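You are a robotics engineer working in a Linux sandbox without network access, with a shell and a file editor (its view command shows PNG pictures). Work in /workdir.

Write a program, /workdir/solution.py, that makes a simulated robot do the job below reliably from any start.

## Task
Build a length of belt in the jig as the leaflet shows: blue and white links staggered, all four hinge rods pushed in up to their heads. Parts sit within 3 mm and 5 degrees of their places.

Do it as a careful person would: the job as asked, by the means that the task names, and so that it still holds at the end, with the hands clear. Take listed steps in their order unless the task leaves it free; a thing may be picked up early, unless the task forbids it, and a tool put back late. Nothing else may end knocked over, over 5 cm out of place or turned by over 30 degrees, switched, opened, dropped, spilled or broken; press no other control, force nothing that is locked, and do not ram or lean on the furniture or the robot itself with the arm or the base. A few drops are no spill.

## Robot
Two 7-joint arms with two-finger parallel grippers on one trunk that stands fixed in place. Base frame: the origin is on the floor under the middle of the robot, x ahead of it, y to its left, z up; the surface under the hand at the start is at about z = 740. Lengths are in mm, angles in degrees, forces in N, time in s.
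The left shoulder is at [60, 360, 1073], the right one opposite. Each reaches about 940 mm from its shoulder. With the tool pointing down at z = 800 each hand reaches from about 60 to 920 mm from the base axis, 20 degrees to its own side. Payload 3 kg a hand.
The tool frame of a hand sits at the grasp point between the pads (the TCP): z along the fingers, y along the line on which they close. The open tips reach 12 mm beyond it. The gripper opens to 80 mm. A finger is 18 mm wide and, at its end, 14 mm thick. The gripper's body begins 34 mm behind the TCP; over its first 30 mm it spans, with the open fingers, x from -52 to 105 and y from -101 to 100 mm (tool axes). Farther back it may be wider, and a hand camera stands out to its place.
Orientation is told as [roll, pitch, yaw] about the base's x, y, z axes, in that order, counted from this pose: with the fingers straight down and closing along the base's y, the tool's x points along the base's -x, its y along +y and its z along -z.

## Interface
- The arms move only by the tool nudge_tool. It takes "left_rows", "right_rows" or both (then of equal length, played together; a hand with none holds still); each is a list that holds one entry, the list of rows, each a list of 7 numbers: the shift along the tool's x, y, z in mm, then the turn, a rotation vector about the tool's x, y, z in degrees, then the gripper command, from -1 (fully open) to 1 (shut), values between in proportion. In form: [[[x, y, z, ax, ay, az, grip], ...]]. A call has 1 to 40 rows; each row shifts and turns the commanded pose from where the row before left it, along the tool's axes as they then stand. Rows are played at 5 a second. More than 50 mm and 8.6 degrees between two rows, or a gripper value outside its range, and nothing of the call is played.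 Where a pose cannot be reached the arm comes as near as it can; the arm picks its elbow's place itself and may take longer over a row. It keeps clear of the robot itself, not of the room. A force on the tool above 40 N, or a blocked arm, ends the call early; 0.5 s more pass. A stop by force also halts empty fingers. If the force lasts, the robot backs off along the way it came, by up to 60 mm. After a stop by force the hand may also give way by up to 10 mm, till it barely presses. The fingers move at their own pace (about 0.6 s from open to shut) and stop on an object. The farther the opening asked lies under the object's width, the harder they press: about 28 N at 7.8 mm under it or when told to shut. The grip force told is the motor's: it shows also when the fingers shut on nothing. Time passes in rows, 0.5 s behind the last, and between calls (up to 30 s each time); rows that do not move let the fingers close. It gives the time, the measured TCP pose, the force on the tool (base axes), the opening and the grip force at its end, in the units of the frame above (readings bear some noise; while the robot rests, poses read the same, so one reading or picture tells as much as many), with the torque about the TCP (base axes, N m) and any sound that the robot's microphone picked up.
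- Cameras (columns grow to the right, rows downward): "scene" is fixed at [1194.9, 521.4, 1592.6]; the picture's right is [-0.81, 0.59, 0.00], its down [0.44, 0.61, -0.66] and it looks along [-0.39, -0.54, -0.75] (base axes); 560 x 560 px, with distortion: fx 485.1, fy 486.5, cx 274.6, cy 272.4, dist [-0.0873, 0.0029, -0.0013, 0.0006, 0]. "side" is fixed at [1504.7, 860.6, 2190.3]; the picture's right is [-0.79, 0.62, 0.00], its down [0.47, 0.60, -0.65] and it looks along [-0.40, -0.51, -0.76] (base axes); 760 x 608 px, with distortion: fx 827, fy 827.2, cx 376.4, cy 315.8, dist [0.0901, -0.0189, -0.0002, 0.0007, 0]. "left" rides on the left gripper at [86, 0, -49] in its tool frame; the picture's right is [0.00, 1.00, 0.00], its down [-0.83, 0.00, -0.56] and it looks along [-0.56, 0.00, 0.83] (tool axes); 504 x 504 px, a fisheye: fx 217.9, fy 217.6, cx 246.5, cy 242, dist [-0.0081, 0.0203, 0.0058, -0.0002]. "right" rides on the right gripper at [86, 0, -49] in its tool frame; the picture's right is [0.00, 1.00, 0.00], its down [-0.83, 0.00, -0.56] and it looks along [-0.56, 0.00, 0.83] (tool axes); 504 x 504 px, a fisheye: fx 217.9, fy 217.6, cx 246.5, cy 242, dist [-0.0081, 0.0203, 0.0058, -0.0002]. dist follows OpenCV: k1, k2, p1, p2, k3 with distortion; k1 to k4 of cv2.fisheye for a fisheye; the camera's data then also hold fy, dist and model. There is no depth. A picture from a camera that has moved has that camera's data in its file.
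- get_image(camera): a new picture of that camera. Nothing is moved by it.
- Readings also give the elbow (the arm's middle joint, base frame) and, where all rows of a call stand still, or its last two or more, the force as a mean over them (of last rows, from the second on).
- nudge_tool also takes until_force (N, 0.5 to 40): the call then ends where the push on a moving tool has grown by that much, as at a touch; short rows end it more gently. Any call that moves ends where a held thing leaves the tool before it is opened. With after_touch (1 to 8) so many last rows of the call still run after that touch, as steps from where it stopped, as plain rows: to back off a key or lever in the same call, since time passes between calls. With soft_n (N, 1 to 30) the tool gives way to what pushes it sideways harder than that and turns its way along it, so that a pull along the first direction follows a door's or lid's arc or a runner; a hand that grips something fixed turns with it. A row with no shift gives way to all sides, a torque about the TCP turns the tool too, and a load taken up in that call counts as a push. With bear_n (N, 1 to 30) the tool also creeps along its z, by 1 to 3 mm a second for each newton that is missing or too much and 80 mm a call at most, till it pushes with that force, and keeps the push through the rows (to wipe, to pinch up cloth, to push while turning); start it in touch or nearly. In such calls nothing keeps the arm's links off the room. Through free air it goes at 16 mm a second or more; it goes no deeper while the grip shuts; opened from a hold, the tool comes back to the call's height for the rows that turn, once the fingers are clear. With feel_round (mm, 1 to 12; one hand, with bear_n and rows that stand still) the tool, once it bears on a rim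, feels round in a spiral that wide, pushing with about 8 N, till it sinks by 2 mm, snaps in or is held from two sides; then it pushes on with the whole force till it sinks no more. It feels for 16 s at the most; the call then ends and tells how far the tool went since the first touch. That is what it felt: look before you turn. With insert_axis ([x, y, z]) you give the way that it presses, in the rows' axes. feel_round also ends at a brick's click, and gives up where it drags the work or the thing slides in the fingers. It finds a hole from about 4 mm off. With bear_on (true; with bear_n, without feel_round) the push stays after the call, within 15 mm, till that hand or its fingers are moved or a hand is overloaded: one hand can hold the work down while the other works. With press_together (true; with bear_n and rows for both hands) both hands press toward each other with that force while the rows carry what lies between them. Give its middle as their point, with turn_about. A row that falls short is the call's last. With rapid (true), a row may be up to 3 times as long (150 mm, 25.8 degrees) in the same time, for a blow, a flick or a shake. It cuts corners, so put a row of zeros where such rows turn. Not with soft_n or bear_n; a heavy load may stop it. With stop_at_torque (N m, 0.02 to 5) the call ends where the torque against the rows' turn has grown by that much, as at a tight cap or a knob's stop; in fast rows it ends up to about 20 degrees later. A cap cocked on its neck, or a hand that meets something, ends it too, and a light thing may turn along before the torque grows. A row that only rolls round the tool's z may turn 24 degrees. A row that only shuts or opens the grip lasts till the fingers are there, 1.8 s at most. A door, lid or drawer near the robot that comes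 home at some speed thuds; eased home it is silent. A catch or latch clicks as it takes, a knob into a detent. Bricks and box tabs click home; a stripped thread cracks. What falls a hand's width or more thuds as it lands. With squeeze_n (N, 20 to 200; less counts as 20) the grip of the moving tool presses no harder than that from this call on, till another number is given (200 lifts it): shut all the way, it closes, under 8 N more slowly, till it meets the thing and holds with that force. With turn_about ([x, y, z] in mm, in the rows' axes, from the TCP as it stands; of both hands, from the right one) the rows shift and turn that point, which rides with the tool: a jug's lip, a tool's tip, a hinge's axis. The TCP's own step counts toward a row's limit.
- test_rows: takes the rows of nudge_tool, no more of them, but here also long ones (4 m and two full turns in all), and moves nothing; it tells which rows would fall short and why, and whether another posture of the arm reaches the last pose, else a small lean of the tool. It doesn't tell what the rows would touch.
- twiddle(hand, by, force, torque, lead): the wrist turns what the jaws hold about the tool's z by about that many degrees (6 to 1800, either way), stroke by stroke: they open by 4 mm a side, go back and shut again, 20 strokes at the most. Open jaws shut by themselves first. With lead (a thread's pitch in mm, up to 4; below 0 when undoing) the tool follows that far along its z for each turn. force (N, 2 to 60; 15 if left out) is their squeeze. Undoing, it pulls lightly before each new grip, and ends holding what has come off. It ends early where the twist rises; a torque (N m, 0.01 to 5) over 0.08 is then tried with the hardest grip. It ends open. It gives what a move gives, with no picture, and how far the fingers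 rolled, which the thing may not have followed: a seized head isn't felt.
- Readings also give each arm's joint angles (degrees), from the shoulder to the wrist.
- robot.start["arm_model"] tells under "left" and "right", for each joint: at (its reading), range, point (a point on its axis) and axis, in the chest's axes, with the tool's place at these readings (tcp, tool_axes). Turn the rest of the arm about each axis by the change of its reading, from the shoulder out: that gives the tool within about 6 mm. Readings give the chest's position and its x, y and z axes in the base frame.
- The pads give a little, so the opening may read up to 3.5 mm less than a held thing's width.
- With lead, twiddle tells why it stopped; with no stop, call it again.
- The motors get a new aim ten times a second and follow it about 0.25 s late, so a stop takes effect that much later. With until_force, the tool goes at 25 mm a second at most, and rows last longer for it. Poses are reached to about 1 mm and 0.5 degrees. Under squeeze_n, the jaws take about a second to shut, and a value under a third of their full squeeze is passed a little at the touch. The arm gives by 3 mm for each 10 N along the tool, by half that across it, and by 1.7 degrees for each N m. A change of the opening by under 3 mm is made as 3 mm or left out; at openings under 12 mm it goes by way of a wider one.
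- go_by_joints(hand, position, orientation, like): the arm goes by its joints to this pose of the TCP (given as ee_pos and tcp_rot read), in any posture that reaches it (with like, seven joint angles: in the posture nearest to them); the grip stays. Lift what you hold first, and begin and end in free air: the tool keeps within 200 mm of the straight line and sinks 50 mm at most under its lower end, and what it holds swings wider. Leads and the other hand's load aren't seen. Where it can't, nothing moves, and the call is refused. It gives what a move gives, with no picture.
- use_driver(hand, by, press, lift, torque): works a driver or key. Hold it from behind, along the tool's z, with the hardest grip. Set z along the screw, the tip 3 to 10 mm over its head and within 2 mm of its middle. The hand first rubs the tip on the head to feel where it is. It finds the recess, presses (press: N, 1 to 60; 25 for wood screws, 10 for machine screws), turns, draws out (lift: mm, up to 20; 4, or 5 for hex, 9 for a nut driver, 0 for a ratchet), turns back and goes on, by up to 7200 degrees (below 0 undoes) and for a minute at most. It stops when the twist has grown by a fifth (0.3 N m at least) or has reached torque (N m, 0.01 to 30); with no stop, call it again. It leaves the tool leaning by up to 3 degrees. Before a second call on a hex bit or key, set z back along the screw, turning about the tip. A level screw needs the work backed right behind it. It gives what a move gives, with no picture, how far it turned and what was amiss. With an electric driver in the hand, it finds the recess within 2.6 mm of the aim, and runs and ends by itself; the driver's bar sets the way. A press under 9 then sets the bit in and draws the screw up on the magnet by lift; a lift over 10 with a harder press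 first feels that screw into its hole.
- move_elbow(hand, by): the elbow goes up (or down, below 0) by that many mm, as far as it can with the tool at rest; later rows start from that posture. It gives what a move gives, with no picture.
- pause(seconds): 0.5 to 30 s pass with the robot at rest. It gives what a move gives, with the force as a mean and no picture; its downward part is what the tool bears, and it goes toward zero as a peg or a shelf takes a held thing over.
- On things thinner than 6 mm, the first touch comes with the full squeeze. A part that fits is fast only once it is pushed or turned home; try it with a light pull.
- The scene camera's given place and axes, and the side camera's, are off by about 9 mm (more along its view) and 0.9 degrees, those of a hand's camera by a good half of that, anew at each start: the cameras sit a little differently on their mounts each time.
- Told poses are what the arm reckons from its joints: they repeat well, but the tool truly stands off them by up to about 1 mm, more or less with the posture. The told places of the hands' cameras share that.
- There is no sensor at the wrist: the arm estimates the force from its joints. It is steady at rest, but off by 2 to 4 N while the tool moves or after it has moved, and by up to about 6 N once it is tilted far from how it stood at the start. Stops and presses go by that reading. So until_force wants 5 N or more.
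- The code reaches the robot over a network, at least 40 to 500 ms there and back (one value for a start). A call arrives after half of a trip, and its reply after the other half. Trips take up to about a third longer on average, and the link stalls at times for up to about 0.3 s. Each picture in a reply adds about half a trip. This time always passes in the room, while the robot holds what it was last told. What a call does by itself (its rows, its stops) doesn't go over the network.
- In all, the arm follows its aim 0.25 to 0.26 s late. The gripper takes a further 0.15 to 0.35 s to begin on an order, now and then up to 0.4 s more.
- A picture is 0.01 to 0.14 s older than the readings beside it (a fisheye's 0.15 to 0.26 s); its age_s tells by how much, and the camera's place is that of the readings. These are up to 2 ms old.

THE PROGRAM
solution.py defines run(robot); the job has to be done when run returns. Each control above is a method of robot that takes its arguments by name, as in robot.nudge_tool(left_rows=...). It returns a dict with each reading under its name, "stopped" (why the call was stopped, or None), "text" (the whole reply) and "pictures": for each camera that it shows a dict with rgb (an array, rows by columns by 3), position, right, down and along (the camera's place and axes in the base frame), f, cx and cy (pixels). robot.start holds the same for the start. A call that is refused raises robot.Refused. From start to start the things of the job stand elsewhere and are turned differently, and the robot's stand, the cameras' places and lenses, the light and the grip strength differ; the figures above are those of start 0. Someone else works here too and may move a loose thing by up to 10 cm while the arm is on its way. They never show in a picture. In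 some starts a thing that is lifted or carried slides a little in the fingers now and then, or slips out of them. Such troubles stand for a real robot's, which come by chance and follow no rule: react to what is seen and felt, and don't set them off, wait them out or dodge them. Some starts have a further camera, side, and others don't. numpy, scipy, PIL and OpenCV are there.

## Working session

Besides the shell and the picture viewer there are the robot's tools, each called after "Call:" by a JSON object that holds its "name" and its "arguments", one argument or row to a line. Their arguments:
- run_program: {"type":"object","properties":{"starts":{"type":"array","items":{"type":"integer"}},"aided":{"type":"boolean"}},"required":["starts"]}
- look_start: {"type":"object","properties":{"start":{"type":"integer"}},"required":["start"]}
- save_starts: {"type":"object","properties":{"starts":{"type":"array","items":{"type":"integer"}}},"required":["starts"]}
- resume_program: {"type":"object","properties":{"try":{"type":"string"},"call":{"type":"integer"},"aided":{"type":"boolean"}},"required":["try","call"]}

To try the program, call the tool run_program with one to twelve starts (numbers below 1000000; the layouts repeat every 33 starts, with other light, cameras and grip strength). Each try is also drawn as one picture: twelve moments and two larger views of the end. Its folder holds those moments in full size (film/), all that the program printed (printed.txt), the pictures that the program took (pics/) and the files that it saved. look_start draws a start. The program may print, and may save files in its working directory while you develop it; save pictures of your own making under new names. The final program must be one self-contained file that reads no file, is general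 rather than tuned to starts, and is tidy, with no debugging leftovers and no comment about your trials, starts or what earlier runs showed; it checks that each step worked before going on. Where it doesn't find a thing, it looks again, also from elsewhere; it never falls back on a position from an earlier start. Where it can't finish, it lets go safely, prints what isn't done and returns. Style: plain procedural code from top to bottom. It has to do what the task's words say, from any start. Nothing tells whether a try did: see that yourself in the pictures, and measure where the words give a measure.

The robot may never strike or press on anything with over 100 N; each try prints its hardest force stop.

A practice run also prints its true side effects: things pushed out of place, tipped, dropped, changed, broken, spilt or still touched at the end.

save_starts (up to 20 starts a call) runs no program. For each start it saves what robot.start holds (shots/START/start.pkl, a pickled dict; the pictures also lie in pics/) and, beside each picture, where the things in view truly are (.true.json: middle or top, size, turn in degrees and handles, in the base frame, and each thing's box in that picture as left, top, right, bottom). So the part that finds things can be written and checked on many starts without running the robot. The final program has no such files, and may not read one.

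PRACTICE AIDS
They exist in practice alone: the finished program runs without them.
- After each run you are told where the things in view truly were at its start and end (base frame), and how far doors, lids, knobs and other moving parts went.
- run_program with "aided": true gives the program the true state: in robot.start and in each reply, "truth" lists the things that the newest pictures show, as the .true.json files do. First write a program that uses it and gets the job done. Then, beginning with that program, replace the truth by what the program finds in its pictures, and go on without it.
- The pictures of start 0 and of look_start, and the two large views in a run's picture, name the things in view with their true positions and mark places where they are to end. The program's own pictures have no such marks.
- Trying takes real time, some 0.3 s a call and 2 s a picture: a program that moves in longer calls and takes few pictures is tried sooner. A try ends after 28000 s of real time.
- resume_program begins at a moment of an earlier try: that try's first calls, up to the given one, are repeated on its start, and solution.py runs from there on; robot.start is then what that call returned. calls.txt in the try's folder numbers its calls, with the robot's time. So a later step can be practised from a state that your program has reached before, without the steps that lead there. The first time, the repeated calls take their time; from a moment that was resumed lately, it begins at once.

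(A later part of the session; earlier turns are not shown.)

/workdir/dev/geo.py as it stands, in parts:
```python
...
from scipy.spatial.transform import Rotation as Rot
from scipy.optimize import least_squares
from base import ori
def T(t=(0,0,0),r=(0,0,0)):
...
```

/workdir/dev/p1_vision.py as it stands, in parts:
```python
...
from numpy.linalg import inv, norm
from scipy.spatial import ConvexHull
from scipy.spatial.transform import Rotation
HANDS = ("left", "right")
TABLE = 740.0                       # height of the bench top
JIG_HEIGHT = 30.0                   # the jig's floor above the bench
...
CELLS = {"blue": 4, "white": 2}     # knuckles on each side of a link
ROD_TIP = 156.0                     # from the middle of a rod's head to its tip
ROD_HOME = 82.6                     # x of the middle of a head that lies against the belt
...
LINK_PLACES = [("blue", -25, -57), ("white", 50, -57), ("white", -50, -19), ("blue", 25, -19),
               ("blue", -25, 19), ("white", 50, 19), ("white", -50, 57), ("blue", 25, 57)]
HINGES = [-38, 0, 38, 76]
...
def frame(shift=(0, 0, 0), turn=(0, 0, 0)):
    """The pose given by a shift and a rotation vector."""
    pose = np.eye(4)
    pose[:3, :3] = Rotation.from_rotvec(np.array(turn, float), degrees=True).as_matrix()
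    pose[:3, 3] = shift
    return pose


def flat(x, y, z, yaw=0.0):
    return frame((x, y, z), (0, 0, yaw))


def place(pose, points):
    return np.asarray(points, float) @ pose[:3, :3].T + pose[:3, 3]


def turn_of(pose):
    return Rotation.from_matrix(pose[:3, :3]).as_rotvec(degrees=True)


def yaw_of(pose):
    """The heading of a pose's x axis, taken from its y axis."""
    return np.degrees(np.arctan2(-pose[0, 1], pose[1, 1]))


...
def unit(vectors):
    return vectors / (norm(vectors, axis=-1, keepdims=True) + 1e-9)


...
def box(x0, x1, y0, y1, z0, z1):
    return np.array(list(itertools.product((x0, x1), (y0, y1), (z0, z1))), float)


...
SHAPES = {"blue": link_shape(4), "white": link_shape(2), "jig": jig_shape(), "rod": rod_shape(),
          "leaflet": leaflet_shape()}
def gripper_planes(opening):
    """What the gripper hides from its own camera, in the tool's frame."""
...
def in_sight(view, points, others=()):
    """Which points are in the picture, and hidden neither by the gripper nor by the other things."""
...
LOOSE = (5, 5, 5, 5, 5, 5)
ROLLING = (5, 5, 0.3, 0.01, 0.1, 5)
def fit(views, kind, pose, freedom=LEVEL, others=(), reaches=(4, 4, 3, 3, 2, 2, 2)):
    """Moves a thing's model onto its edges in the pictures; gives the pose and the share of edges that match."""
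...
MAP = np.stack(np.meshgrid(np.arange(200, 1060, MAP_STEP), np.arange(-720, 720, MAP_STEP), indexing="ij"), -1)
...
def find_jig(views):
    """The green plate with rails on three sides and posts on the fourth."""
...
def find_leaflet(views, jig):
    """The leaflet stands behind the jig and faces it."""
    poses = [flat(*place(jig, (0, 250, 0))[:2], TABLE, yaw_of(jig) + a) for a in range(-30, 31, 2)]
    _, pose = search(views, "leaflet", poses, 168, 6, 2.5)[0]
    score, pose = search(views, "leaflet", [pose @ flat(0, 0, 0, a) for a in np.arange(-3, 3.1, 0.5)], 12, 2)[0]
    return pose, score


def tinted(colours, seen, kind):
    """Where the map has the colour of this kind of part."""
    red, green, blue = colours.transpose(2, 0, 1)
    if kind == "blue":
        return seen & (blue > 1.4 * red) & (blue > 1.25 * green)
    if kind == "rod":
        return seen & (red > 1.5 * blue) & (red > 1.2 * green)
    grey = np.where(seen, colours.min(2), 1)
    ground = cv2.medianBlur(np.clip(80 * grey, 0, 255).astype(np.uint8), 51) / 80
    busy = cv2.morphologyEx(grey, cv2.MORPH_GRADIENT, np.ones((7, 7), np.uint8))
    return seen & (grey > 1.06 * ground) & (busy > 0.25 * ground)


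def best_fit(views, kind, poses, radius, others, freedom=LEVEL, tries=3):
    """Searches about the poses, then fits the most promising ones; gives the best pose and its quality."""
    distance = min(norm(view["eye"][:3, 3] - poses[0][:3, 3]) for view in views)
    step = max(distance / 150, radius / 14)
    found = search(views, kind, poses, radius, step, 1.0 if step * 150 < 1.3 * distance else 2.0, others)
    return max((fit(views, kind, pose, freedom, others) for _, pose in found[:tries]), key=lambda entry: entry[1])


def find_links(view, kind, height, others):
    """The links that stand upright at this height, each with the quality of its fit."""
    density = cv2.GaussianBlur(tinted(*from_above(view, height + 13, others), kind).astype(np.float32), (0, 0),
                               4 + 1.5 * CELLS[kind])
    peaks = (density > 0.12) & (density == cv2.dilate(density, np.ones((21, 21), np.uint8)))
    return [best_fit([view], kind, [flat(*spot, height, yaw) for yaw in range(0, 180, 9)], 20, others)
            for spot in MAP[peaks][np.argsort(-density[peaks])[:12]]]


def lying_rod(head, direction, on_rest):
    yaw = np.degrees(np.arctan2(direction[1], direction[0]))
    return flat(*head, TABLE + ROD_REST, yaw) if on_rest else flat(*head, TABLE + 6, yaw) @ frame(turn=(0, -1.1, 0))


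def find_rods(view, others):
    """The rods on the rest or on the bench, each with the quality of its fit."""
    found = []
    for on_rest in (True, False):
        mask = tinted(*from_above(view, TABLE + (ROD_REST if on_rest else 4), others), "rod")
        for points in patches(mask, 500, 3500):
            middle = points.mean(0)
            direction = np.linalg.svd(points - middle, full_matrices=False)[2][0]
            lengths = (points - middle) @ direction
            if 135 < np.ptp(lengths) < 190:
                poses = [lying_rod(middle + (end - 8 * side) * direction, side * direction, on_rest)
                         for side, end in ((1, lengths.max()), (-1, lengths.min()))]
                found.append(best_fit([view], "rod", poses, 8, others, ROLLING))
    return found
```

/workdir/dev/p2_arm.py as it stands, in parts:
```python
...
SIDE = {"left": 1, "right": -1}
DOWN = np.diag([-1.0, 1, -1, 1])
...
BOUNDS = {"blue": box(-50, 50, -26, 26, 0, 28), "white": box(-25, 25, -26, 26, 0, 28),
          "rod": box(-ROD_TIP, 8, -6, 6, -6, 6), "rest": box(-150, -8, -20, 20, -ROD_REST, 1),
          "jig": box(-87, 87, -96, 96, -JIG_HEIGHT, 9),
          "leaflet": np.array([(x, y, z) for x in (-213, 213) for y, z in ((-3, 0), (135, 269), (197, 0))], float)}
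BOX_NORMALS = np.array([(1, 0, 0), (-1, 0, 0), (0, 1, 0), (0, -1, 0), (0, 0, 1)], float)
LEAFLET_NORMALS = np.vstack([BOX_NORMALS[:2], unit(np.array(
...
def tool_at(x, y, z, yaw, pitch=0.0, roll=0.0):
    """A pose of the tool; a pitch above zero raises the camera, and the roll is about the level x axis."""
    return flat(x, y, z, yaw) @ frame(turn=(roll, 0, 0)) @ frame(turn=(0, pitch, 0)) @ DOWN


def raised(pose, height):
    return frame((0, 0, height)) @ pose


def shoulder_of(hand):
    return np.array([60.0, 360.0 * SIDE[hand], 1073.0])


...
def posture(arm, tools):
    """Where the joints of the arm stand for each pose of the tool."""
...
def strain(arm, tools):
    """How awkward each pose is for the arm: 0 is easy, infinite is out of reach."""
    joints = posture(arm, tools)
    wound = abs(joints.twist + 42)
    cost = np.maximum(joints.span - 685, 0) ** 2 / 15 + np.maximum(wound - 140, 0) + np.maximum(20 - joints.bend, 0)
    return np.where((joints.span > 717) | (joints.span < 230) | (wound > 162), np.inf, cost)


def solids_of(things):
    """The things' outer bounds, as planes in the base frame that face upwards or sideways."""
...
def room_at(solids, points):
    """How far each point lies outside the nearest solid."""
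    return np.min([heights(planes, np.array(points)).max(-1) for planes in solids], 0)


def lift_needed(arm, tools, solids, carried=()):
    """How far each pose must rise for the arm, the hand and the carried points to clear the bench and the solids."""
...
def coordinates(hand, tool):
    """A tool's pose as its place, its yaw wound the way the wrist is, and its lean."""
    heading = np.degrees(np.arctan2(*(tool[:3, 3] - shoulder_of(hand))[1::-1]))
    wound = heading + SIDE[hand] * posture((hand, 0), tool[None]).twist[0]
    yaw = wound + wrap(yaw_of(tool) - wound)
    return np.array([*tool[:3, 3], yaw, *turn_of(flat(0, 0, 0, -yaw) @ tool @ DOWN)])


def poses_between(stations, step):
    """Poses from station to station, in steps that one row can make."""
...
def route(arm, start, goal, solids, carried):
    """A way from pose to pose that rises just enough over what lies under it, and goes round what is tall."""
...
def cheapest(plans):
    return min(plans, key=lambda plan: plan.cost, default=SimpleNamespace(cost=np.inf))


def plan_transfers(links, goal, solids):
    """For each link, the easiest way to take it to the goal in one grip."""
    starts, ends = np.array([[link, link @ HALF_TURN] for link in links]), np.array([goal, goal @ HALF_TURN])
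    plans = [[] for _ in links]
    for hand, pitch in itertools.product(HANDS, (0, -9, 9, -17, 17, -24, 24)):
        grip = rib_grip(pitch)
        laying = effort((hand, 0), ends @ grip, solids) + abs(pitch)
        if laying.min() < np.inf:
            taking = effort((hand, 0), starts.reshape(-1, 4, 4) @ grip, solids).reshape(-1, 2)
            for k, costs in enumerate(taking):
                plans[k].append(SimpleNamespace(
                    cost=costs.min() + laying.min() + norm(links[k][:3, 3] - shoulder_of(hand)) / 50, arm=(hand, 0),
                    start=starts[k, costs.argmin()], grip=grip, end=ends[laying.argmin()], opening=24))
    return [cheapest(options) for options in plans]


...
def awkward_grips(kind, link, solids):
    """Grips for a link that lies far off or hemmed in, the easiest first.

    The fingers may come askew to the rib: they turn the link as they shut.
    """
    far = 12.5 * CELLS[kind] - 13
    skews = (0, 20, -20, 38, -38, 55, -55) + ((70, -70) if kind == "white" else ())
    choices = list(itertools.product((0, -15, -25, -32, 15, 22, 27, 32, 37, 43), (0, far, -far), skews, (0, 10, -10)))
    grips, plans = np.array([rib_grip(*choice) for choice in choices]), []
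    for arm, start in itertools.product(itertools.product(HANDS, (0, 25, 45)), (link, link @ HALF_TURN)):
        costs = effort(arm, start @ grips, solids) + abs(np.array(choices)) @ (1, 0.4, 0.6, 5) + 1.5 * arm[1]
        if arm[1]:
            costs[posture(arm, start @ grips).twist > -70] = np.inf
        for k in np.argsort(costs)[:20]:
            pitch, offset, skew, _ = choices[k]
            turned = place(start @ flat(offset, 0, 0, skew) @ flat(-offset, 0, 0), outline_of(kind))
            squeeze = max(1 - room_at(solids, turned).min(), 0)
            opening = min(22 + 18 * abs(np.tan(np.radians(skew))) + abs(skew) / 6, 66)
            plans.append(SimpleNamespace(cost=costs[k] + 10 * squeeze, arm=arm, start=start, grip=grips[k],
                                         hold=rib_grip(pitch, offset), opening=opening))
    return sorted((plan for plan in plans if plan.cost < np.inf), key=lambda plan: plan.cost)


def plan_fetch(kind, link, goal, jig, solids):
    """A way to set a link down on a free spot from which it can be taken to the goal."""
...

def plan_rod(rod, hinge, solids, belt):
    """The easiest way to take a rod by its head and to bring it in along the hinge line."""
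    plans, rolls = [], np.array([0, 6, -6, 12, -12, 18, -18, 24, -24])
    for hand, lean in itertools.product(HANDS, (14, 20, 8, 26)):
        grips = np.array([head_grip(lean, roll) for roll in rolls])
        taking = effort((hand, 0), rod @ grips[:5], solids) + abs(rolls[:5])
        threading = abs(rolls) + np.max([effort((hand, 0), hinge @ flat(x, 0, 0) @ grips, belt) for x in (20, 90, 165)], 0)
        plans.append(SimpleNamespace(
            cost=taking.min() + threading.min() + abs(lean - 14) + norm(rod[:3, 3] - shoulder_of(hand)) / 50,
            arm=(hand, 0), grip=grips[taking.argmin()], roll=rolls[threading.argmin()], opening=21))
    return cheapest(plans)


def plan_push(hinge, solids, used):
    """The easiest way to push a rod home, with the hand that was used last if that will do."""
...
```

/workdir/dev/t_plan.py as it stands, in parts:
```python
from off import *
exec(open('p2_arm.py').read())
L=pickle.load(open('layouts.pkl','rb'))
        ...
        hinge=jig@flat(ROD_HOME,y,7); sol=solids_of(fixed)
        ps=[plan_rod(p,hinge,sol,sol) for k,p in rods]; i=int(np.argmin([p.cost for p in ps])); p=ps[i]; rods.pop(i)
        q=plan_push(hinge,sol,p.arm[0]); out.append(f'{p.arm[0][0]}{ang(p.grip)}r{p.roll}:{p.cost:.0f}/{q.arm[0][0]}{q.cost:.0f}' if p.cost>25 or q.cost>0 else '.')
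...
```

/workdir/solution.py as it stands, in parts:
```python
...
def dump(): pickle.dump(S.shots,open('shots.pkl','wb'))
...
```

```bash
cd /workdir/dev; python3 - <<'E'
s=open('p1_vision.py').read()
s=s.replace('''    busy = cv2.morphologyEx(grey, cv2.MORPH_GRADIENT, np.ones((7, 7), np.uint8))
    return seen & (grey > 1.06 * ground) & (busy > 0.25 * ground)''','''    busy = cv2.morphologyEx(grey, cv2.MORPH_GRADIENT, np.ones((7, 7), np.uint8))
    bluish = cv2.dilate(tinted(colours, seen, "blue").astype(np.uint8), np.ones((7, 7), np.uint8)) > 0
    return seen & (grey > 1.06 * ground) & (busy > 0.25 * ground) & ~bluish''')
a=s.index("    return [best_fit([view], kind, [flat(*spot"); b=s.index("def lying_rod")
s=s[:a]+'''    peaks &= norm(MAP - view["eye"][:2, 3], axis=2) < 420
    found = [best_fit([view], kind, [flat(*spot, height, yaw) for yaw in range(0, 180, 9)], 20, others)
             for spot in MAP[peaks][np.argsort(-density[peaks])[:10]]]
    return [(pose, quality) for pose, quality in found
            if quality > 0.5 and in_sight(view, place(pose, SHAPES[kind]["points"][::9]), others).mean() > 0.75]


'''+s[b:]
s=s.replace('''                found.append(best_fit([view], "rod", poses, 8, others, ROLLING))
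    return found''','''                pose, quality = best_fit([view], "rod", poses, 8, others, ROLLING)
                found.append((pose, quality if on_rest else 0.85 * quality))
    return [(pose, quality) for pose, quality in found if quality > 0.5]''')
open('p1_vision.py','w').write(s)
E
cat > p3_robot.py <<'E'


# ---------------------------------------------------------------- moving the hands

LOW_THINGS = np.array([[0, 0, 1, -TABLE - 28]])     # a part may lie anywhere on the bench


def measured(cell, hand):
    pose = frame(cell.reading[hand + "_ee_pos"])
    pose[:3, :3] = Rotation.from_euler("xyz", cell.reading[hand + "_tcp_rot"], degrees=True).as_matrix()
    return pose @ DOWN


def apart(a, b):
    """The distance between two poses; a degree counts as a millimetre."""
    return max(norm(a[:3, 3] - b[:3, 3]), norm(turn_of(inv(a) @ b)))


def play(cell, hand, poses, still=2, **limits):
    """Takes the hand through the poses, one a row; tells whether nothing stopped it."""
    poses = np.array([cell.aim[hand], *poses])
    rows = [[*step[:3, 3], *turn_of(step)] for step in inv(poses[:-1]) @ poses[1:]] + [[0] * 6] * still
    rows = [[float(value) for value in row] + [1 - cell.opening[hand] / 40] for row in rows]
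    for first in range(0, len(rows), 40):
        cell.reading = cell.robot.nudge_tool(**{hand + "_rows": [rows[first:first + 40]]}, **limits)
        if cell.reading["stopped"] or "out of reach" in cell.reading["text"]:
            log(cell, hand, "STOP", cell.reading["stopped"], [t for t in cell.reading["text"].split("\n")[16:] if "chest" not in t and "joints allow" not in t], measured(cell, hand)[:3, 3], poses[-1][:3, 3], cell.reading[hand + "_wrist_force"])  #DBG
        if cell.reading["stopped"]:
            cell.aim[hand] = measured(cell, hand)
            return False
    cell.aim[hand] = poses[-1]
    if "out of reach" in cell.reading["text"] and apart(poses[-1], measured(cell, hand)) > 3:
        cell.aim[hand] = measured(cell, hand)
    return True


def line(cell, hand, goal, step):
    return poses_between(np.array([coordinates(hand, cell.aim[hand]), coordinates(hand, goal)]), step)[1:]


def move(cell, hand, goal, step=15, still=2):
    return play(cell, hand, line(cell, hand, goal, step), still)


def creep(cell, hand, goal, force=8, step=3):
    """A slow, straight move that ends at a touch; gives the distance that is left."""
    play(cell, hand, line(cell, hand, goal, step), 1, until_force=force)
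    return norm(goal[:3, 3] - measured(cell, hand)[:3, 3])


def settle(cell, hand, goal, tolerance=0.3):
    """Brings the measured pose onto the goal, against the friction of the joints."""
    move(cell, hand, goal)
    for repeat in range(5):
        now = measured(cell, hand)
        if not tolerance < apart(now, goal) < 4:
            break
        move(cell, hand, cell.aim[hand] @ frame(0.8 * (inv(now) @ goal)[:3, 3], 0.8 * turn_of(inv(now) @ goal)), still=1)
    log(cell, hand, "settled", repeat, measured(cell, hand)[:3, 3] - goal[:3, 3], turn_of(measured(cell, hand) @ inv(goal)))  #DBG


def set_fingers(cell, hand, opening):
    """Opens or shuts the fingers; gives the opening that they come to."""
    cell.opening[hand] = opening
    play(cell, hand, [], 4)
    return cell.reading[hand + "_opening"]


def holding(cell, hand):
    return cell.opening[hand] == 0 and cell.reading[hand + "_opening"] > 2.5


def swing_of(cell, hand):
    """How far the elbow stands turned outwards from where it usually goes."""
    joints = posture((hand, 0), measured(cell, hand)[None])
    crook = np.array(cell.reading[hand + "_elbow"]) - shoulder_of(hand)
    return np.degrees(np.arctan2(crook @ joints.aside[0], crook @ joints.up[0])) - joints.swivel[0]


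def set_swing(cell, arm):
    """Raises or lowers the elbow towards the swing that the plan counts on."""
    hand = arm[0]
    now = swing_of(cell, hand)
    if abs(now - arm[1]) > 14 and lift_needed(arm, cell.aim[hand][None], solids_of(fixtures(cell)))[0] < 0:
        wanted, present = (posture((hand, swing), cell.aim[hand][None]) for swing in (arm[1], now))
        rise = wanted.elbow[0, 2] - present.elbow[0, 2]
        if wanted.swivel[0] * present.swivel[0] < 0:
            rise = 100
        if abs(rise) > 4:
            cell.reading = cell.robot.move_elbow(hand=hand, by=float(rise))
            cell.aim[hand] = measured(cell, hand)
            log(cell, hand, "ELBOW", now, arm[1], rise, swing_of(cell, hand))  #DBG


def fixtures(cell):
    """What stays where it is: the jig, the belt so far, the leaflet and the rod rest."""
    belt = [(LINK_PLACES[k][0], cell.jig @ flat(*LINK_PLACES[k][1:], 0)) for k in cell.laid]
    return [("jig", cell.jig), ("leaflet", cell.leaflet)] + belt + cell.rests


def obstacles(cell, but=None):
    return solids_of(fixtures(cell) + [(part.kind, part.pose) for part in cell.loose if part is not but])


def travel(cell, arm, goal, load=None):
    """Brings the hand, with the part that it holds, to the goal or as low over it as is clear."""
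    hand = arm[0]
    other = HANDS[hand == "left"]
    if apart(cell.aim[other], parking(other)) > 20 and apart(goal, parking(hand)) > 1:
        travel(cell, (other, 0), parking(other))
    half = cell.opening[hand] / 2 + 17
    carried = [box(-10, 10, -half, half, -10, 12)]
    if load:
        carried.append(place(inv(load.grip), UNDERSIDES[load.kind]))
    solids = obstacles(cell, load) + [LOW_THINGS]
    poses = route((hand, swing_of(cell, hand)), cell.aim[hand], goal, solids, carried)
    log(cell, hand, "travel", goal[:3, 3], yaw_of(goal), "rows", len(poses), "top", poses[:, 2, 3].max(), "swing", swing_of(cell, hand))  #DBG
    if not play(cell, hand, [*line(cell, hand, poses[0], 12), *poses]):
        return False
    set_swing(cell, arm)
    lift = max(lift_needed((hand, swing_of(cell, hand)), goal[None], solids, carried)[0], 0)
    return cell.aim[hand][2, 3] < goal[2, 3] + lift + 2 or move(cell, hand, raised(goal, lift))


def parking(hand):
    return tool_at(430, 500 * SIDE[hand], TABLE + 330, -15 * SIDE[hand])


def rise(cell, hand, height):
    return move(cell, hand, raised(cell.aim[hand], height), 8)


# ---------------------------------------------------------------- looking

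def camera_pose(picture):
    pose = frame(picture["position"])
    pose[:3, :3] = Rotation.from_matrix(np.array([picture[key] for key in ("right", "down", "along")]).T).as_matrix()
    return pose


def view_of(cell, hand, picture):
    tool = measured(cell, hand)
    return dict(picture, image=picture["rgb"].astype(np.float32), hand=hand, tool=tool, eye=tool @ cell.mount[hand],
                gripper=gripper_planes(cell.reading[hand + "_opening"]), fields={})


def look(cell, hand):
    view = view_of(cell, hand, cell.robot.get_image(camera=hand)["pictures"][hand])
    keep(cell, view)  #DBG
    return view


def screens(cell, but=None):
    """The fixed things that may hide a part."""
    return [(kind, pose) for kind, pose in fixtures(cell) if kind in SHAPES and (but is None or apart(pose, but) > 10)]


def jig_in(cell, view, others=(), radius=3):
    """The jig's pose as this picture shows it, and the quality of the fit."""
    others = screens(cell, cell.jig) + list(others)
    if radius > 3:
        return best_fit([view], "jig", [cell.jig], radius, others, (5, 5, 5, 1, 1, 2))
    return fit([view], "jig", cell.jig, (1.5, 1.5, 1, 0.2, 0.2, 0.4), others)


def calibrate(cell, views):
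    """Finds how the cameras sit on the hands and where the jig is, from pictures of the jig."""
    sightings = []
    for view in views:
        pose, quality = jig_in(cell, view, radius=14)
        shown = in_sight(view, place(pose, SHAPES["jig"]["points"]), [("leaflet", cell.leaflet)]).mean()
        log(cell, view["hand"], "sighting", pose[:3, 3], quality, shown)  #DBG
        if quality > 0.4 and shown > 0.6:
            sightings.append((view, inv(view["eye"]) @ pose))

    def unpack(values):
        mounts = {hand: cell.told_mount[hand] @ frame(*values[6 * k:6 * k + 6].reshape(2, 3)) for k, hand in enumerate(HANDS)}
        return mounts, flat(values[12], values[13], TABLE + JIG_HEIGHT, values[14])

    def errors(values):
        mounts, jig = unpack(values)
        terms = [values[:12] / np.tile((5, 5, 5, 0.5, 0.5, 0.5), 2)]
        for view, seen in sightings:
            miss, far = inv(jig) @ view["tool"] @ mounts[view["hand"]] @ seen, (norm(seen[:3, 3]) / 300) ** 2
            terms += [miss[:3, 3] / (0.4 + 0.5 * far), turn_of(miss) / (0.12 + 0.12 * far)]
        return np.concatenate(terms)

    start = np.r_[np.zeros(12), cell.jig[:2, 3], yaw_of(cell.jig)]
    solution = least_squares(errors, start, loss="soft_l1")
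    cell.mount, cell.jig = unpack(solution.x)
    log(cell, "", "calibrated", solution.x, "rms", np.sqrt(np.mean(solution.fun[12:] ** 2)))  #DBG
    for view in views:
        view["eye"] = view["tool"] @ cell.mount[view["hand"]]


def vantage(cell, hand, point, height, twist=-40):
    """A pose within reach from which the hand's camera sees the point from about this height."""
    heading = np.degrees(np.arctan2(*(point - shoulder_of(hand))[1::-1]))
    towards = np.r_[unit((shoulder_of(hand) - point)[:2]), 0]
    choices = list(itertools.product((0, 20, -20, 40, -40), (0, 15), (0, 25, 50, 80, 120, 180), (0, 50, 120, 200)))
    poses = np.array([frame(point + back * towards + (0, 0, up)) @ tool_at(0, 0, 0, heading + SIDE[hand] * twist + turn, pitch)
                      @ frame((0.65 * height - 86, 0, 49 - height)) for turn, pitch, back, up in choices])
    costs = strain((hand, 0), poses) + abs(np.array(choices)) @ (0.5, 0.5, 0.6, 1)
    costs += 4 * np.maximum(lift_needed((hand, 0), poses, obstacles(cell), [box(-10, 10, -57, 57, 0, 12)]) + 30, 0)
    return poses[costs.argmin()]


def look_at(cell, hand, point, height, twist=-40):
    cell.opening[hand] = 80
    travel(cell, (hand, 0), vantage(cell, hand, point, height, twist))
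    return look(cell, hand)


def overview(cell, hand, x, y, yaw):
    """A picture from high over the bench, where nothing is in the hand's way."""
    cell.opening[hand] = 80
    goal = tool_at(x, SIDE[hand] * y, TABLE + 325, SIDE[hand] * yaw)
    if cell.leaflet is None:
        move(cell, hand, goal, 40)
    else:
        travel(cell, (hand, 0), goal)
    return look(cell, hand)


OVERVIEWS = [(500, 290, 0), (770, 230, 0), (420, 180, -100), (640, 450, 0), (700, 170, -130), (400, 480, 60)]


def overlaps(a, b):
    """Whether two finds take up the same room, so that only one of them can be real."""
    cores = [place(part.pose, [(-x, 0, 0) for x in range(0, 160, 10)] if part.kind == "rod" else
                   [(x, 0, 7) for x in np.linspace(-1, 1, 7) * (12.5 * CELLS[part.kind] - 15)]) for part in (a, b)]
    return norm((cores[0][:, None] - cores[1])[..., :2], axis=2).min() < (14 if "rod" in (a.kind, b.kind) else 32)


def take_stock(cell, views, kinds=("blue", "rod", "white")):
    """Adds the loose parts that these pictures show to those that are known."""
    for kind in kinds:
        finds = []
        for view in views:
            others = screens(cell)
            found = find_rods(view, others) if kind == "rod" else find_links(view, kind, TABLE, others)
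            finds += [(quality - norm(pose[:3, 3] - view["eye"][:3, 3]) / 2000, pose) for pose, quality in found]
        for score, pose in sorted(finds, key=lambda find: -find[0]):
            part = SimpleNamespace(kind=kind, pose=pose, score=score, misses=0)
            if room_at(solids_of(fixtures(cell)[:2]), pose[:3, 3] + (0, 0, 3)) > 3 and not any(overlaps(part, known) for known in cell.loose):
                cell.loose.append(part)
                log(cell, "", "found", kind, pose[:3, 3], yaw_of(pose), score)  #DBG


def lacking(cell):
    """The kinds of part of which fewer are known than are still needed."""
    needed = [kind for k, (kind, _, _) in enumerate(LINK_PLACES) if k not in cell.laid] + ["rod"] * (4 - len(cell.hinged))
    return [kind for kind in ("blue", "rod", "white") if sum(part.kind == kind for part in cell.loose) < needed.count(kind)]


def survey(cell, overviews=OVERVIEWS):
    """Looks over the bench, from one place after another, till no part is lacking."""
    for hand in HANDS:
        for x, y, yaw in overviews[:2]:
            if lacking(cell):
                take_stock(cell, [overview(cell, hand, x, y, yaw)], lacking(cell))
    if lacking(cell) and overviews[2:]:
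        survey(cell, overviews[2:])


def get_bearings(cell):
    """Finds the jig and the leaflet, calibrates the cameras and finds the parts; tells whether the jig was found."""
    views = [view_of(cell, hand, cell.reading["pictures"][hand]) for hand in HANDS]
    for hand in HANDS:
        rise(cell, hand, max(TABLE + 325 - cell.aim[hand][2, 3], 0))
    for count, (x, y, yaw) in enumerate(OVERVIEWS):
        views += [overview(cell, hand, x, y, yaw) for hand in HANDS]
        jig, quality = find_jig(views) if count else (None, 0)
        if quality > 0.4:
            break
    else:
        return False
    cell.jig = flat(*jig[:2, 3], TABLE + JIG_HEIGHT, yaw_of(jig))
    cell.leaflet, score = find_leaflet(views, cell.jig)
    log(cell, "", "jig", jig[:3, 3], yaw_of(jig), quality, "leaflet", cell.leaflet[:3, 3], yaw_of(cell.leaflet), score)  #DBG
    close = [look_at(cell, hand, cell.jig[:3, 3], 150, twist) for hand in HANDS for twist in (60, -40, -140)]
    calibrate(cell, views + close)
    cell.leaflet, score = find_leaflet(views, cell.jig)
    log(cell, "", "leaflet", cell.leaflet[:3, 3], yaw_of(cell.leaflet), score)  #DBG
    take_stock(cell, views[2:] + close[1::3])
    survey(cell, OVERVIEWS[2:])
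    cell.rests = [("rest", part.pose) for part in cell.loose if part.kind == "rod"]
    return True
E
cat > p4_task.py <<'E'


# ---------------------------------------------------------------- handling the parts

def forget(cell, part):
    cell.loose = [other for other in cell.loose if other is not part]


def find_again(cell, hand, part):
    """Looks for a part that is not where it was: first nearby, then all over the bench."""
    log(cell, hand, "FIND AGAIN", part.kind, part.pose[:3, 3])  #DBG
    forget(cell, part)
    for height, twist in ((190, -40), (260, -130)):
        if part.kind in lacking(cell):
            take_stock(cell, [look_at(cell, hand, np.r_[part.pose[:2, 3], TABLE], height, twist)], [part.kind])
    survey(cell)


def close_fit(cell, view, part):
    """The pose of a loose part in a close picture, and the quality of the fit."""
    others = screens(cell) + [(other.kind, other.pose) for other in cell.loose if other is not part and other.kind != "rod"]
    poses = [part.pose @ flat(0, 0, 0, turn) for turn in (0, -4, 4, -8, 8)]
    if part.kind == "rod":
        return best_fit([view], "rod", poses, 12, others, ROLLING)
    return best_fit([view], part.kind, poses, 28, others)


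def pick_up(cell, part, plan):
    """Looks at the part from just above it and grips it; tells whether the hand holds it."""
    hand = plan.arm[0]
    cell.opening[hand] = max(plan.opening, 44)
    if not travel(cell, plan.arm, raised(plan.start @ plan.grip, 45)):
        return False
    view = look(cell, hand)
    pose, quality = close_fit(cell, view, part)
    mark(cell, view, part.kind, pose)  #DBG
    log(cell, hand, "close", part.kind, pose[:3, 3], yaw_of(pose), "moved", apart(pose, part.pose), quality)  #DBG
    if quality < 0.5:
        find_again(cell, hand, part)
        return False
    tool, shifted, part.pose = pose @ inv(part.pose) @ plan.start @ plan.grip, apart(pose, part.pose), pose
    if shifted > 10:
        return False
    cell.opening[hand] = plan.opening
    move(cell, hand, raised(tool, 19))
    left = creep(cell, hand, tool)
    opening = set_fingers(cell, hand, 0) if left < 3.5 else 0
    log(cell, hand, "gripped", left, opening, cell.reading[hand + "_grasp_force"], measured(cell, hand)[:3, 3] - tool[:3, 3], cell.reading[hand + "_wrist_force"])  #DBG
    if opening > 2.5:
        part.grip = plan.hold
        return True
    part.misses += 1
    set_fingers(cell, hand, plan.opening)
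    rise(cell, hand, 40)
    return False


def lost(cell, hand, part):
    """Tells whether the part has left the fingers; if so, it is looked for."""
    if holding(cell, hand):
        return False
    part.pose = measured(cell, hand) @ inv(part.grip)
    log(cell, hand, "LOST", part.kind, part.pose[:3, 3], place(inv(cell.jig), part.pose[:3, 3]))  #DBG
    rise(cell, hand, 40)
    find_again(cell, hand, part)
    return True


def carry(cell, arm, part, goal):
    """Carries the held part to the goal, or as low over it as is clear; tells whether it is still held."""
    for repeat in range(3):
        if travel(cell, arm, goal @ part.grip, part) or not holding(cell, arm[0]):
            break
    return not lost(cell, arm[0], part)


def link_in_hand(cell, view, part):
    """Measures how the link sits in the fingers; gives the quality of the fit."""
    pose = view["tool"] @ inv(part.grip)
    best = fit([view], part.kind, pose, (3, 1.5, 2, 1.5, 3, 1.5))
    if best[1] < 0.6:
        pivot = flat(0, 0, 21)
        poses = [pose @ pivot @ frame((0, 0, -sag), (0, tip, 0)) @ inv(pivot) for tip in range(-24, 25, 4) for sag in (0, 4)]
        best = max(best, best_fit([view], part.kind, poses, 14, (), LOOSE, 5), key=lambda entry: entry[1])
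    mark(cell, view, part.kind, best[0])  #DBG
    log(cell, view["hand"], "in hand", (inv(pose) @ best[0])[:3, 3], turn_of(inv(pose) @ best[0]), best[1])  #DBG
    if best[1] > 0.4:
        part.grip = inv(best[0]) @ view["tool"]
    return best[1]


def let_go(cell, hand, opening):
    set_fingers(cell, hand, opening)
    rise(cell, hand, 45)


def set_down(cell, arm, part, spot):
    """Sets a held link down on the bench."""
    hand = arm[0]
    if not carry(cell, (hand, 0), part, raised(spot, 36)):
        return
    link_in_hand(cell, look(cell, hand), part)
    move(cell, hand, raised(spot, 8) @ part.grip, 8)
    creep(cell, hand, raised(spot, -1) @ part.grip)
    if not lost(cell, hand, part):
        part.pose = spot
        let_go(cell, hand, 30 + cell.reading[hand + "_opening"])


def seat_error(cell, view, k, jig):
    """How far the link at place k lies from it, as a pose, and the quality of the fit."""
    kind, x, y = LINK_PLACES[k]
    goal = jig @ flat(x, y, 0)
    pose, quality = fit([view], kind, goal, (2, 2, 2, 2, 2, 2), screens(cell, goal))
    mark(cell, view, kind, pose)  #DBG
    return inv(goal) @ pose, quality


def lay_link(cell, arm, part, k, end):
    """Lowers the held link into place k, steering by the link and the jig in one picture."""
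    hand, spot = arm[0], inv(cell.jig) @ end
    if not carry(cell, arm, part, raised(end, 36)):
        return
    for attempt in range(7):
        view = look(cell, hand)
        quality = link_in_hand(cell, view, part)
        jig, jig_quality = jig_in(cell, view, [(part.kind, view["tool"] @ inv(part.grip))])
        mark(cell, view, "jig", jig)  #DBG
        goal = (jig if jig_quality > 0.3 else cell.jig) @ spot
        off = apart(view["tool"], raised(goal, 18) @ part.grip)
        log(cell, hand, "over jig", k, (inv(cell.jig) @ jig)[:3, 3], turn_of(inv(cell.jig) @ jig), jig_quality, "link at", (inv(goal) @ view["tool"] @ inv(part.grip))[:3, 3], turn_of(inv(goal) @ view["tool"] @ inv(part.grip)))  #DBG
        if quality < 0.4:
            break
        if off > 6:
            move(cell, hand, raised(goal, max(view["tool"][2, 3] - (goal @ part.grip)[2, 3], 18)) @ part.grip, still=0)
        settle(cell, hand, raised(goal, 18) @ part.grip)
        if lost(cell, hand, part):
            return
        if off > 2:
            continue
        creep(cell, hand, raised(cell.aim[hand], -18.6), 7, 2)
        height = measured(cell, hand)[2, 3] - (goal @ part.grip)[2, 3]
        log(cell, hand, "lowered", height, (inv(goal) @ measured(cell, hand) @ inv(part.grip))[:3, 3], cell.reading[hand + "_wrist_force"])  #DBG
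        if height < 2:
            let_go(cell, hand, 18)
            forget(cell, part)
            cell.laid.append(k)
            view = look(cell, hand)
            error, quality = seat_error(cell, view, k, jig_in(cell, view)[0])
            log(cell, hand, "LAID", k, error[:3, 3], turn_of(error), quality)  #DBG
            return
        move(cell, hand, raised(goal, 18) @ part.grip, 5)
    part.misses += 1
    set_down(cell, arm, part, np.array(part.pose))


def choose_link(cell, k):
    """The link to handle next and its plan: one that lies awkwardly is brought nearer first."""
    kind, x, y = LINK_PLACES[k]
    goal, solids = cell.jig @ flat(x, y, 0), obstacles(cell)
    links = [part for part in cell.loose if part.kind in CELLS]
    for part in links:
        if plan_transfers([part.pose], part.pose, solids)[0].cost > 140:
            plan = plan_fetch(part.kind, part.pose, cell.jig, cell.jig, obstacles(cell, part))
            if plan.cost < np.inf:
                return part, plan
    links = [part for part in links if part.kind == kind]
    *plans, ideal = plan_transfers([part.pose for part in links] + [goal], goal, solids)
    choices = sorted(zip(links, plans), key=lambda choice: choice[1].cost + 30 * choice[0].misses - 20 * choice[0].score)
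    for part, plan in choices:
        if plan.cost > ideal.cost + 50:
            plan = cheapest([plan, plan_fetch(kind, part.pose, goal, cell.jig, obstacles(cell, part))])
        if plan.cost < np.inf:
            return part, plan
    return None, None


def lay_rows(cell):
    """Lays the links in the leaflet's order; tells whether all are in."""
    for attempt in range(45):
        open_places = [k for k in range(len(LINK_PLACES)) if k not in cell.laid]
        if not open_places:
            return True
        part, plan = choose_link(cell, open_places[0])
        if part is None:
            cell.loose = []
            survey(cell)
            continue
        log(cell, plan.arm[0], "PLAN", open_places[0], part.kind, part.pose[:3, 3], "swing", plan.arm[1], "cost", plan.cost, turn_of(plan.grip @ DOWN), plan.grip[0, 3], "to", plan.end[:3, 3])  #DBG
        if pick_up(cell, part, plan):
            if plan.end[2, 3] > TABLE + JIG_HEIGHT / 2:
                lay_link(cell, plan.arm, part, open_places[0], plan.end)
            else:
                set_down(cell, plan.arm, part, plan.end)
    return False


def rod_in_hand(cell, view, part):
    """Measures how the rod sits in the fingers; gives the quality of the fit."""
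    pose = view["tool"] @ inv(part.grip)
    poses = [pose @ frame((0, 0, 0), (0, tip, 0)) for tip in np.arange(-8, 8.1, 1)]
    found, quality = best_fit([view], "rod", poses, 2, (), (2, 1, 2, 0.01, 3, 0.7), 5)
    mark(cell, view, "rod", found)  #DBG
    log(cell, view["hand"], "rod in hand", (inv(pose) @ found)[:3, 3], turn_of(inv(pose) @ found), quality)  #DBG
    if quality > 0.4:
        part.grip = inv(found) @ view["tool"]
    return quality


def thread_rod(cell, plan, part, hinge):
    """Pushes the held rod along the hinge line till the fingers come to the jig; tells whether it is in."""
    hand = plan.arm[0]
    rolled = frame(turn=(plan.roll - np.degrees(np.arctan2(part.grip[2, 1], -part.grip[1, 1])), 0, 0))
    if not carry(cell, plan.arm, part, hinge @ flat(ROD_TIP + 14, 0, 0) @ rolled):
        return False
    for gap in (14, 0):
        rod_in_hand(cell, look(cell, hand), part)
        settle(cell, hand, hinge @ flat(ROD_TIP + gap, 0, 0) @ rolled @ part.grip, 0.4)
    view = look(cell, hand)
    mark(cell, view, "rod", view["tool"] @ inv(part.grip))  #DBG
    for x in (130, 100, 70, 45, 20):
        left = creep(cell, hand, hinge @ flat(x, 0, 0) @ rolled @ part.grip, 15, 4)
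        log(cell, hand, "threading", x, left, cell.reading[hand + "_wrist_force"], cell.reading[hand + "_wrist_torque"])  #DBG
        if left > 4:
            look(cell, hand)
            return False
    set_fingers(cell, hand, 24)
    move(cell, hand, frame(hinge[:3, 0] * 25) @ cell.aim[hand])
    forget(cell, part)
    return True


def push_home(cell, hinge, used):
    plan = plan_push(hinge, obstacles(cell), used)
    hand = plan.arm[0]
    cell.opening[hand] = 0
    travel(cell, plan.arm, hinge @ flat(30, 0, 0) @ plan.grip)
    move(cell, hand, hinge @ flat(30, 0, 0) @ plan.grip)
    left = creep(cell, hand, hinge @ flat(-5, 0, 0) @ plan.grip, 20, 2)
    log(cell, hand, "pushed", left - 5, cell.reading[hand + "_wrist_force"])  #DBG
    move(cell, hand, hinge @ flat(20, 0, 0) @ plan.grip)
    rise(cell, hand, 45)
    look(cell, hand)


def insert_rods(cell):
    used = None
    for attempt in range(8):
        open_hinges = [y for y in HINGES if y not in cell.hinged]
        if not open_hinges:
            return True
        hinge, solids = cell.jig @ flat(ROD_HOME, open_hinges[0], 7), obstacles(cell)
        choices = [(part, plan_rod(part.pose, hinge, solids)) for part in cell.loose if part.kind == "rod"]
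        part, plan = min(choices, key=lambda choice: choice[1].cost)
        log(cell, plan.arm[0], "PLAN ROD", open_hinges[0], part.pose[:3, 3], plan.cost, plan.roll, turn_of(plan.grip @ DOWN))  #DBG
        if pick_up(cell, part, plan):
            if thread_rod(cell, plan, part, hinge):
                push_home(cell, hinge, plan.arm[0])
                cell.hinged.append(open_hinges[0])
            elif holding(cell, plan.arm[0]):
                return False
    return False


def run(robot):
    cell = SimpleNamespace(robot=robot, reading=robot.start, jig=None, leaflet=None, loose=[], rests=[], laid=[], hinged=[])
    cell.aim = {hand: measured(cell, hand) for hand in HANDS}
    cell.opening = {hand: 80 for hand in HANDS}
    cell.told_mount = {hand: inv(cell.aim[hand]) @ camera_pose(robot.start["pictures"][hand]) for hand in HANDS}
    cell.mount = dict(cell.told_mount)
    if get_bearings(cell) and lay_rows(cell) and insert_rods(cell):
        look_at(cell, "left", cell.jig[:3, 3], 150)
        for hand in HANDS:
            travel(cell, (hand, 0), parking(hand))
E
cat > p9_debug.py <<'E'


import pickle, time, traceback
KEPT = []
T0 = time.time()


def log(cell, hand, *items):
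    def show(v):
        if isinstance(v, (float, np.floating)): return f"{v:.2f}"
        if isinstance(v, np.ndarray): return "[" + " ".join(f"{x:.1f}" for x in v.ravel()) + "]"
        return str(v)
    print(f"{cell.reading['clock']:.0f}s #{len(KEPT)} {hand[:1]}", *map(show, items), flush=True)


def keep(cell, view):
    view["number"] = len(KEPT)
    KEPT.append(dict({k: v for k, v in view.items() if k not in ("image", "fields")}, marks=[], laid=list(cell.laid), jig=cell.jig, leaflet=cell.leaflet, clock=cell.reading["clock"]))


def mark(cell, view, kind, pose):
    KEPT[view["number"]]["marks"].append((kind, pose))


inner_run = run


def run(robot):
    try:
        inner_run(robot)
    finally:
        print("real time", round(time.time() - T0), "cpu", round(time.process_time()))
        pickle.dump(KEPT, open("views.pkl", "wb"))
E
python3 - <<'E'
s=open('p2_arm.py').read()
s=s.replace("start=starts[k, costs.argmin()], grip=grip, end=","start=starts[k, costs.argmin()], grip=grip, hold=grip, end=")
s=s.replace("def plan_rod(rod, hinge, solids, belt):","def plan_rod(rod, hinge, solids):").replace("@ grips, belt)","@ grips, solids)")
s=s.replace("arm=(hand, 0), grip=grips[taking.argmin()], roll=rolls[threading.argmin()], opening=21))","arm=(hand, 0), start=rod, grip=grips[taking.argmin()], hold=grips[taking.argmin()],\n            roll=rolls[threading.argmin()], opening=21))")
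s=s.replace("BOX_NORMALS =",'''UNDERSIDES = {kind: np.array([(x, y, BOUNDS[kind][0, 2]) for x in np.linspace(*BOUNDS[kind][[0, -1], 0], 7)
                              for y in BOUNDS[kind][[0, -1], 1]]) for kind in ("blue", "white", "rod")}
BOX_NORMALS =''',1)
open('p2_arm.py','w').write(s)
s=open('p1_vision.py').read()
s=s.replace("from scipy.spatial import ConvexHull","from scipy.optimize import least_squares\nfrom scipy.spatial import ConvexHull")
open('p1_vision.py','w').write(s)
E
sed -i 's/plan_rod(p,hinge,sol,sol)/plan_rod(p,hinge,sol)/' t_plan.py
cat > build.py <<'E'
import sys
final=len(sys.argv)>1 and sys.argv[1]=='final'
s=''.join(open(f'/workdir/dev/{p}.py').read() for p in ['p1_vision','p2_arm','p3_robot','p4_task'])
if final: s=''.join(l for l in s.splitlines(True) if not l.rstrip().endswith('#DBG'))
else: s+=open('/workdir/dev/p9_debug.py').read()
compile(s,'solution.py','exec'); open('/workdir/solution.py','w').write(s); print(len(s.splitlines()),'lines')
E
python3 build.py; python3 -m pyflakes ../solution.py 2>&1 | head
```

```text
1292 lines
python3.13: No module named pyflakes
```

Call:
{"name": "run_program", "arguments": {
  "starts": [6]
}}

```text
start 6: the program ran to its end; ended at 853 s after 376 calls; force stops 0; side effects: none; picture: runs/008_start6/film.png
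truly, at the start (base frame, mm): long belt link middle [637.0, 211.0, 754.0], turned -88.0 degrees; short belt link middle [601.0, 419.0, 754.0], turned -45.0 degrees; long belt link middle [429.0, 139.0, 754.0], turned -101.0 degrees; short belt link middle [760.0, 368.0, 754.0], turned 43.0 degrees; long belt link middle [640.0, 315.0, 754.0], turned 13.0 degrees; short belt link middle [513.0, 361.0, 754.0], turned 65.0 degrees; long belt link middle [513.0, -94.0, 754.0], turned 116.0 degrees; short belt link middle [643.0, -119.0, 754.0], turned -59.0 degrees; hinge rod middle [615.0, -310.0, 759.0], turned -85.0 degrees; hinge rod middle [649.0, -307.0, 759.0], turned -85.0 degrees; hinge rod middle [683.0, -304.0, 759.0], turned -85.0 degrees; hinge rod middle [717.0, -301.0, 759.0], turned -85.0 degrees; rod rest middle [665.0, -299.0, 750.0], turned -85.0 degrees; belt leaflet middle [899.0, -96.0, 873.0], turned -89.0 degrees
truly, at the end (base frame, mm): long belt link middle [620.0, 5.0, 784.0], turned 90.0 degrees; short belt link middle [622.0, 80.0, 784.0], turned -90.0 degrees; long belt link middle [429.0, 139.0, 754.0], turned -101.0 degrees; short belt link middle [760.0, 368.0, 754.0], turned 43.0 degrees; long belt link middle [583.0, 55.0, 784.0], turned -90.0 degrees; short belt link middle [513.0, 361.0, 754.0], turned 65.0 degrees; long belt link middle [513.0, -94.0, 754.0], turned 116.0 degrees; short belt link middle [582.0, -20.0, 784.0], turned -90.0 degrees; hinge rod middle [615.0, -310.0, 759.0], turned -85.0 degrees; hinge rod middle [649.0, -307.0, 759.0], turned -85.0 degrees; hinge rod middle [683.0, -304.0, 759.0], turned -85.0 degrees; hinge rod middle [717.0, -301.0, 759.0], turned -85.0 degrees
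4.15 [0.0 0.0 0.0] 0.00 to [659.1 54.6 770.0]
779s #131 r travel [433.8 139.7 812.8] 78.45 rows 15 top 951.00 swing -11.68
785s #132 r close blue [428.4 137.7 740.0] 76.71 moved 5.74 0.31
785s #132 r FIND AGAIN blue [433.8 139.7 740.0]
785s #132 r travel [435.9 102.3 881.0] 93.20 rows 5 top 881.00 swing -7.41
788s #133 r travel [516.7 144.4 951.0] -176.80 rows 13 top 951.00 swing -8.88
793s #134  found blue [434.0 139.6 740.0] 78.52 0.44
793s #134 r PLAN 4 blue [434.0 139.6 740.0] swing 0 cost 14.15 [0.0 0.0 0.0] 0.00 to [659.1 54.6 770.0]
793s #134 r travel [434.0 139.6 812.8] 78.52 rows 15 top 951.00 swing -13.97
799s #135 r close blue [428.3 137.5 740.0] 76.72 moved 6.09 0.27
799s #135 r FIND AGAIN blue [434.0 139.6 740.0]
799s #135 r travel [436.1 102.2 881.0] 93.18 rows 5 top 881.00 swing -9.13
803s #136 r travel [516.9 144.2 951.0] -176.82 rows 13 top 951.00 swing -9.28
809s #136 r ELBOW -14.92 0 -12.35 -3.40
809s #137  found blue [434.5 140.1 740.0] 78.34 0.47
809s #137 r PLAN 4 blue [434.5 140.1 740.0] swing 0 cost 14.16 [0.0 0.0 0.0] 0.00 to [659.1 54.6 770.0]
809s #137 r travel [434.5 140.1 812.8] 78.34 rows 15 top 945.30 swing -3.40
815s #138 r close blue [428.4 138.1 740.0] 78.40 moved 6.40 0.35
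815s #138 r FIND AGAIN blue [434.5 140.1 740.0]
815s #138 r travel [436.6 102.7 881.0] 93.17 rows 5 top 881.00 swing 0.93
818s #139 r travel [517.4 144.7 951.0] -176.83 rows 13 top 951.00 swing -1.39
824s #140  found blue [434.0 139.9 740.0] 78.49 0.47
824s #140 r PLAN 4 blue [434.0 139.9 740.0] swing 0 cost 14.15 [0.0 0.0 0.0] 0.00 to [659.1 54.6 770.0]
824s #140 r travel [434.0 139.9 812.8] 78.49 rows 15 top 951.00 swing -3.41
829s #141 r close blue [428.1 135.7 740.0] 76.87 moved 7.25 0.29
829s #141 r FIND AGAIN blue [434.0 139.9 740.0]
829s #141 r travel [436.1 102.5 881.0] 93.20 rows 5 top 881.00 swing -0.15
833s #142 r travel [516.9 144.6 951.0] -176.80 rows 13 top 951.00 swing -2.48
838s #143  found blue [434.0 140.0 740.0] 78.39 0.49
838s #143 r PLAN 4 blue [434.0 140.0 740.0] swing 0 cost 14.15 [0.0 0.0 0.0] 0.00 to [659.1 54.6 770.0]
838s #143 r travel [434.0 140.0 812.8] 78.39 rows 15 top 951.00 swing -4.63
844s #144 r close blue [427.9 137.8 740.0] 77.85 moved 6.47 0.29
844s #144 r FIND AGAIN blue [434.0 140.0 740.0]
844s #144 r travel [436.1 102.6 881.0] 93.21 rows 5 top 881.00 swing -1.33
847s #145 r travel [516.8 144.7 951.0] -176.79 rows 13 top 951.00 swing -3.16
852s #146  found blue [433.9 140.2 740.0] 78.45 0.47
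real time 618 cpu 113
```

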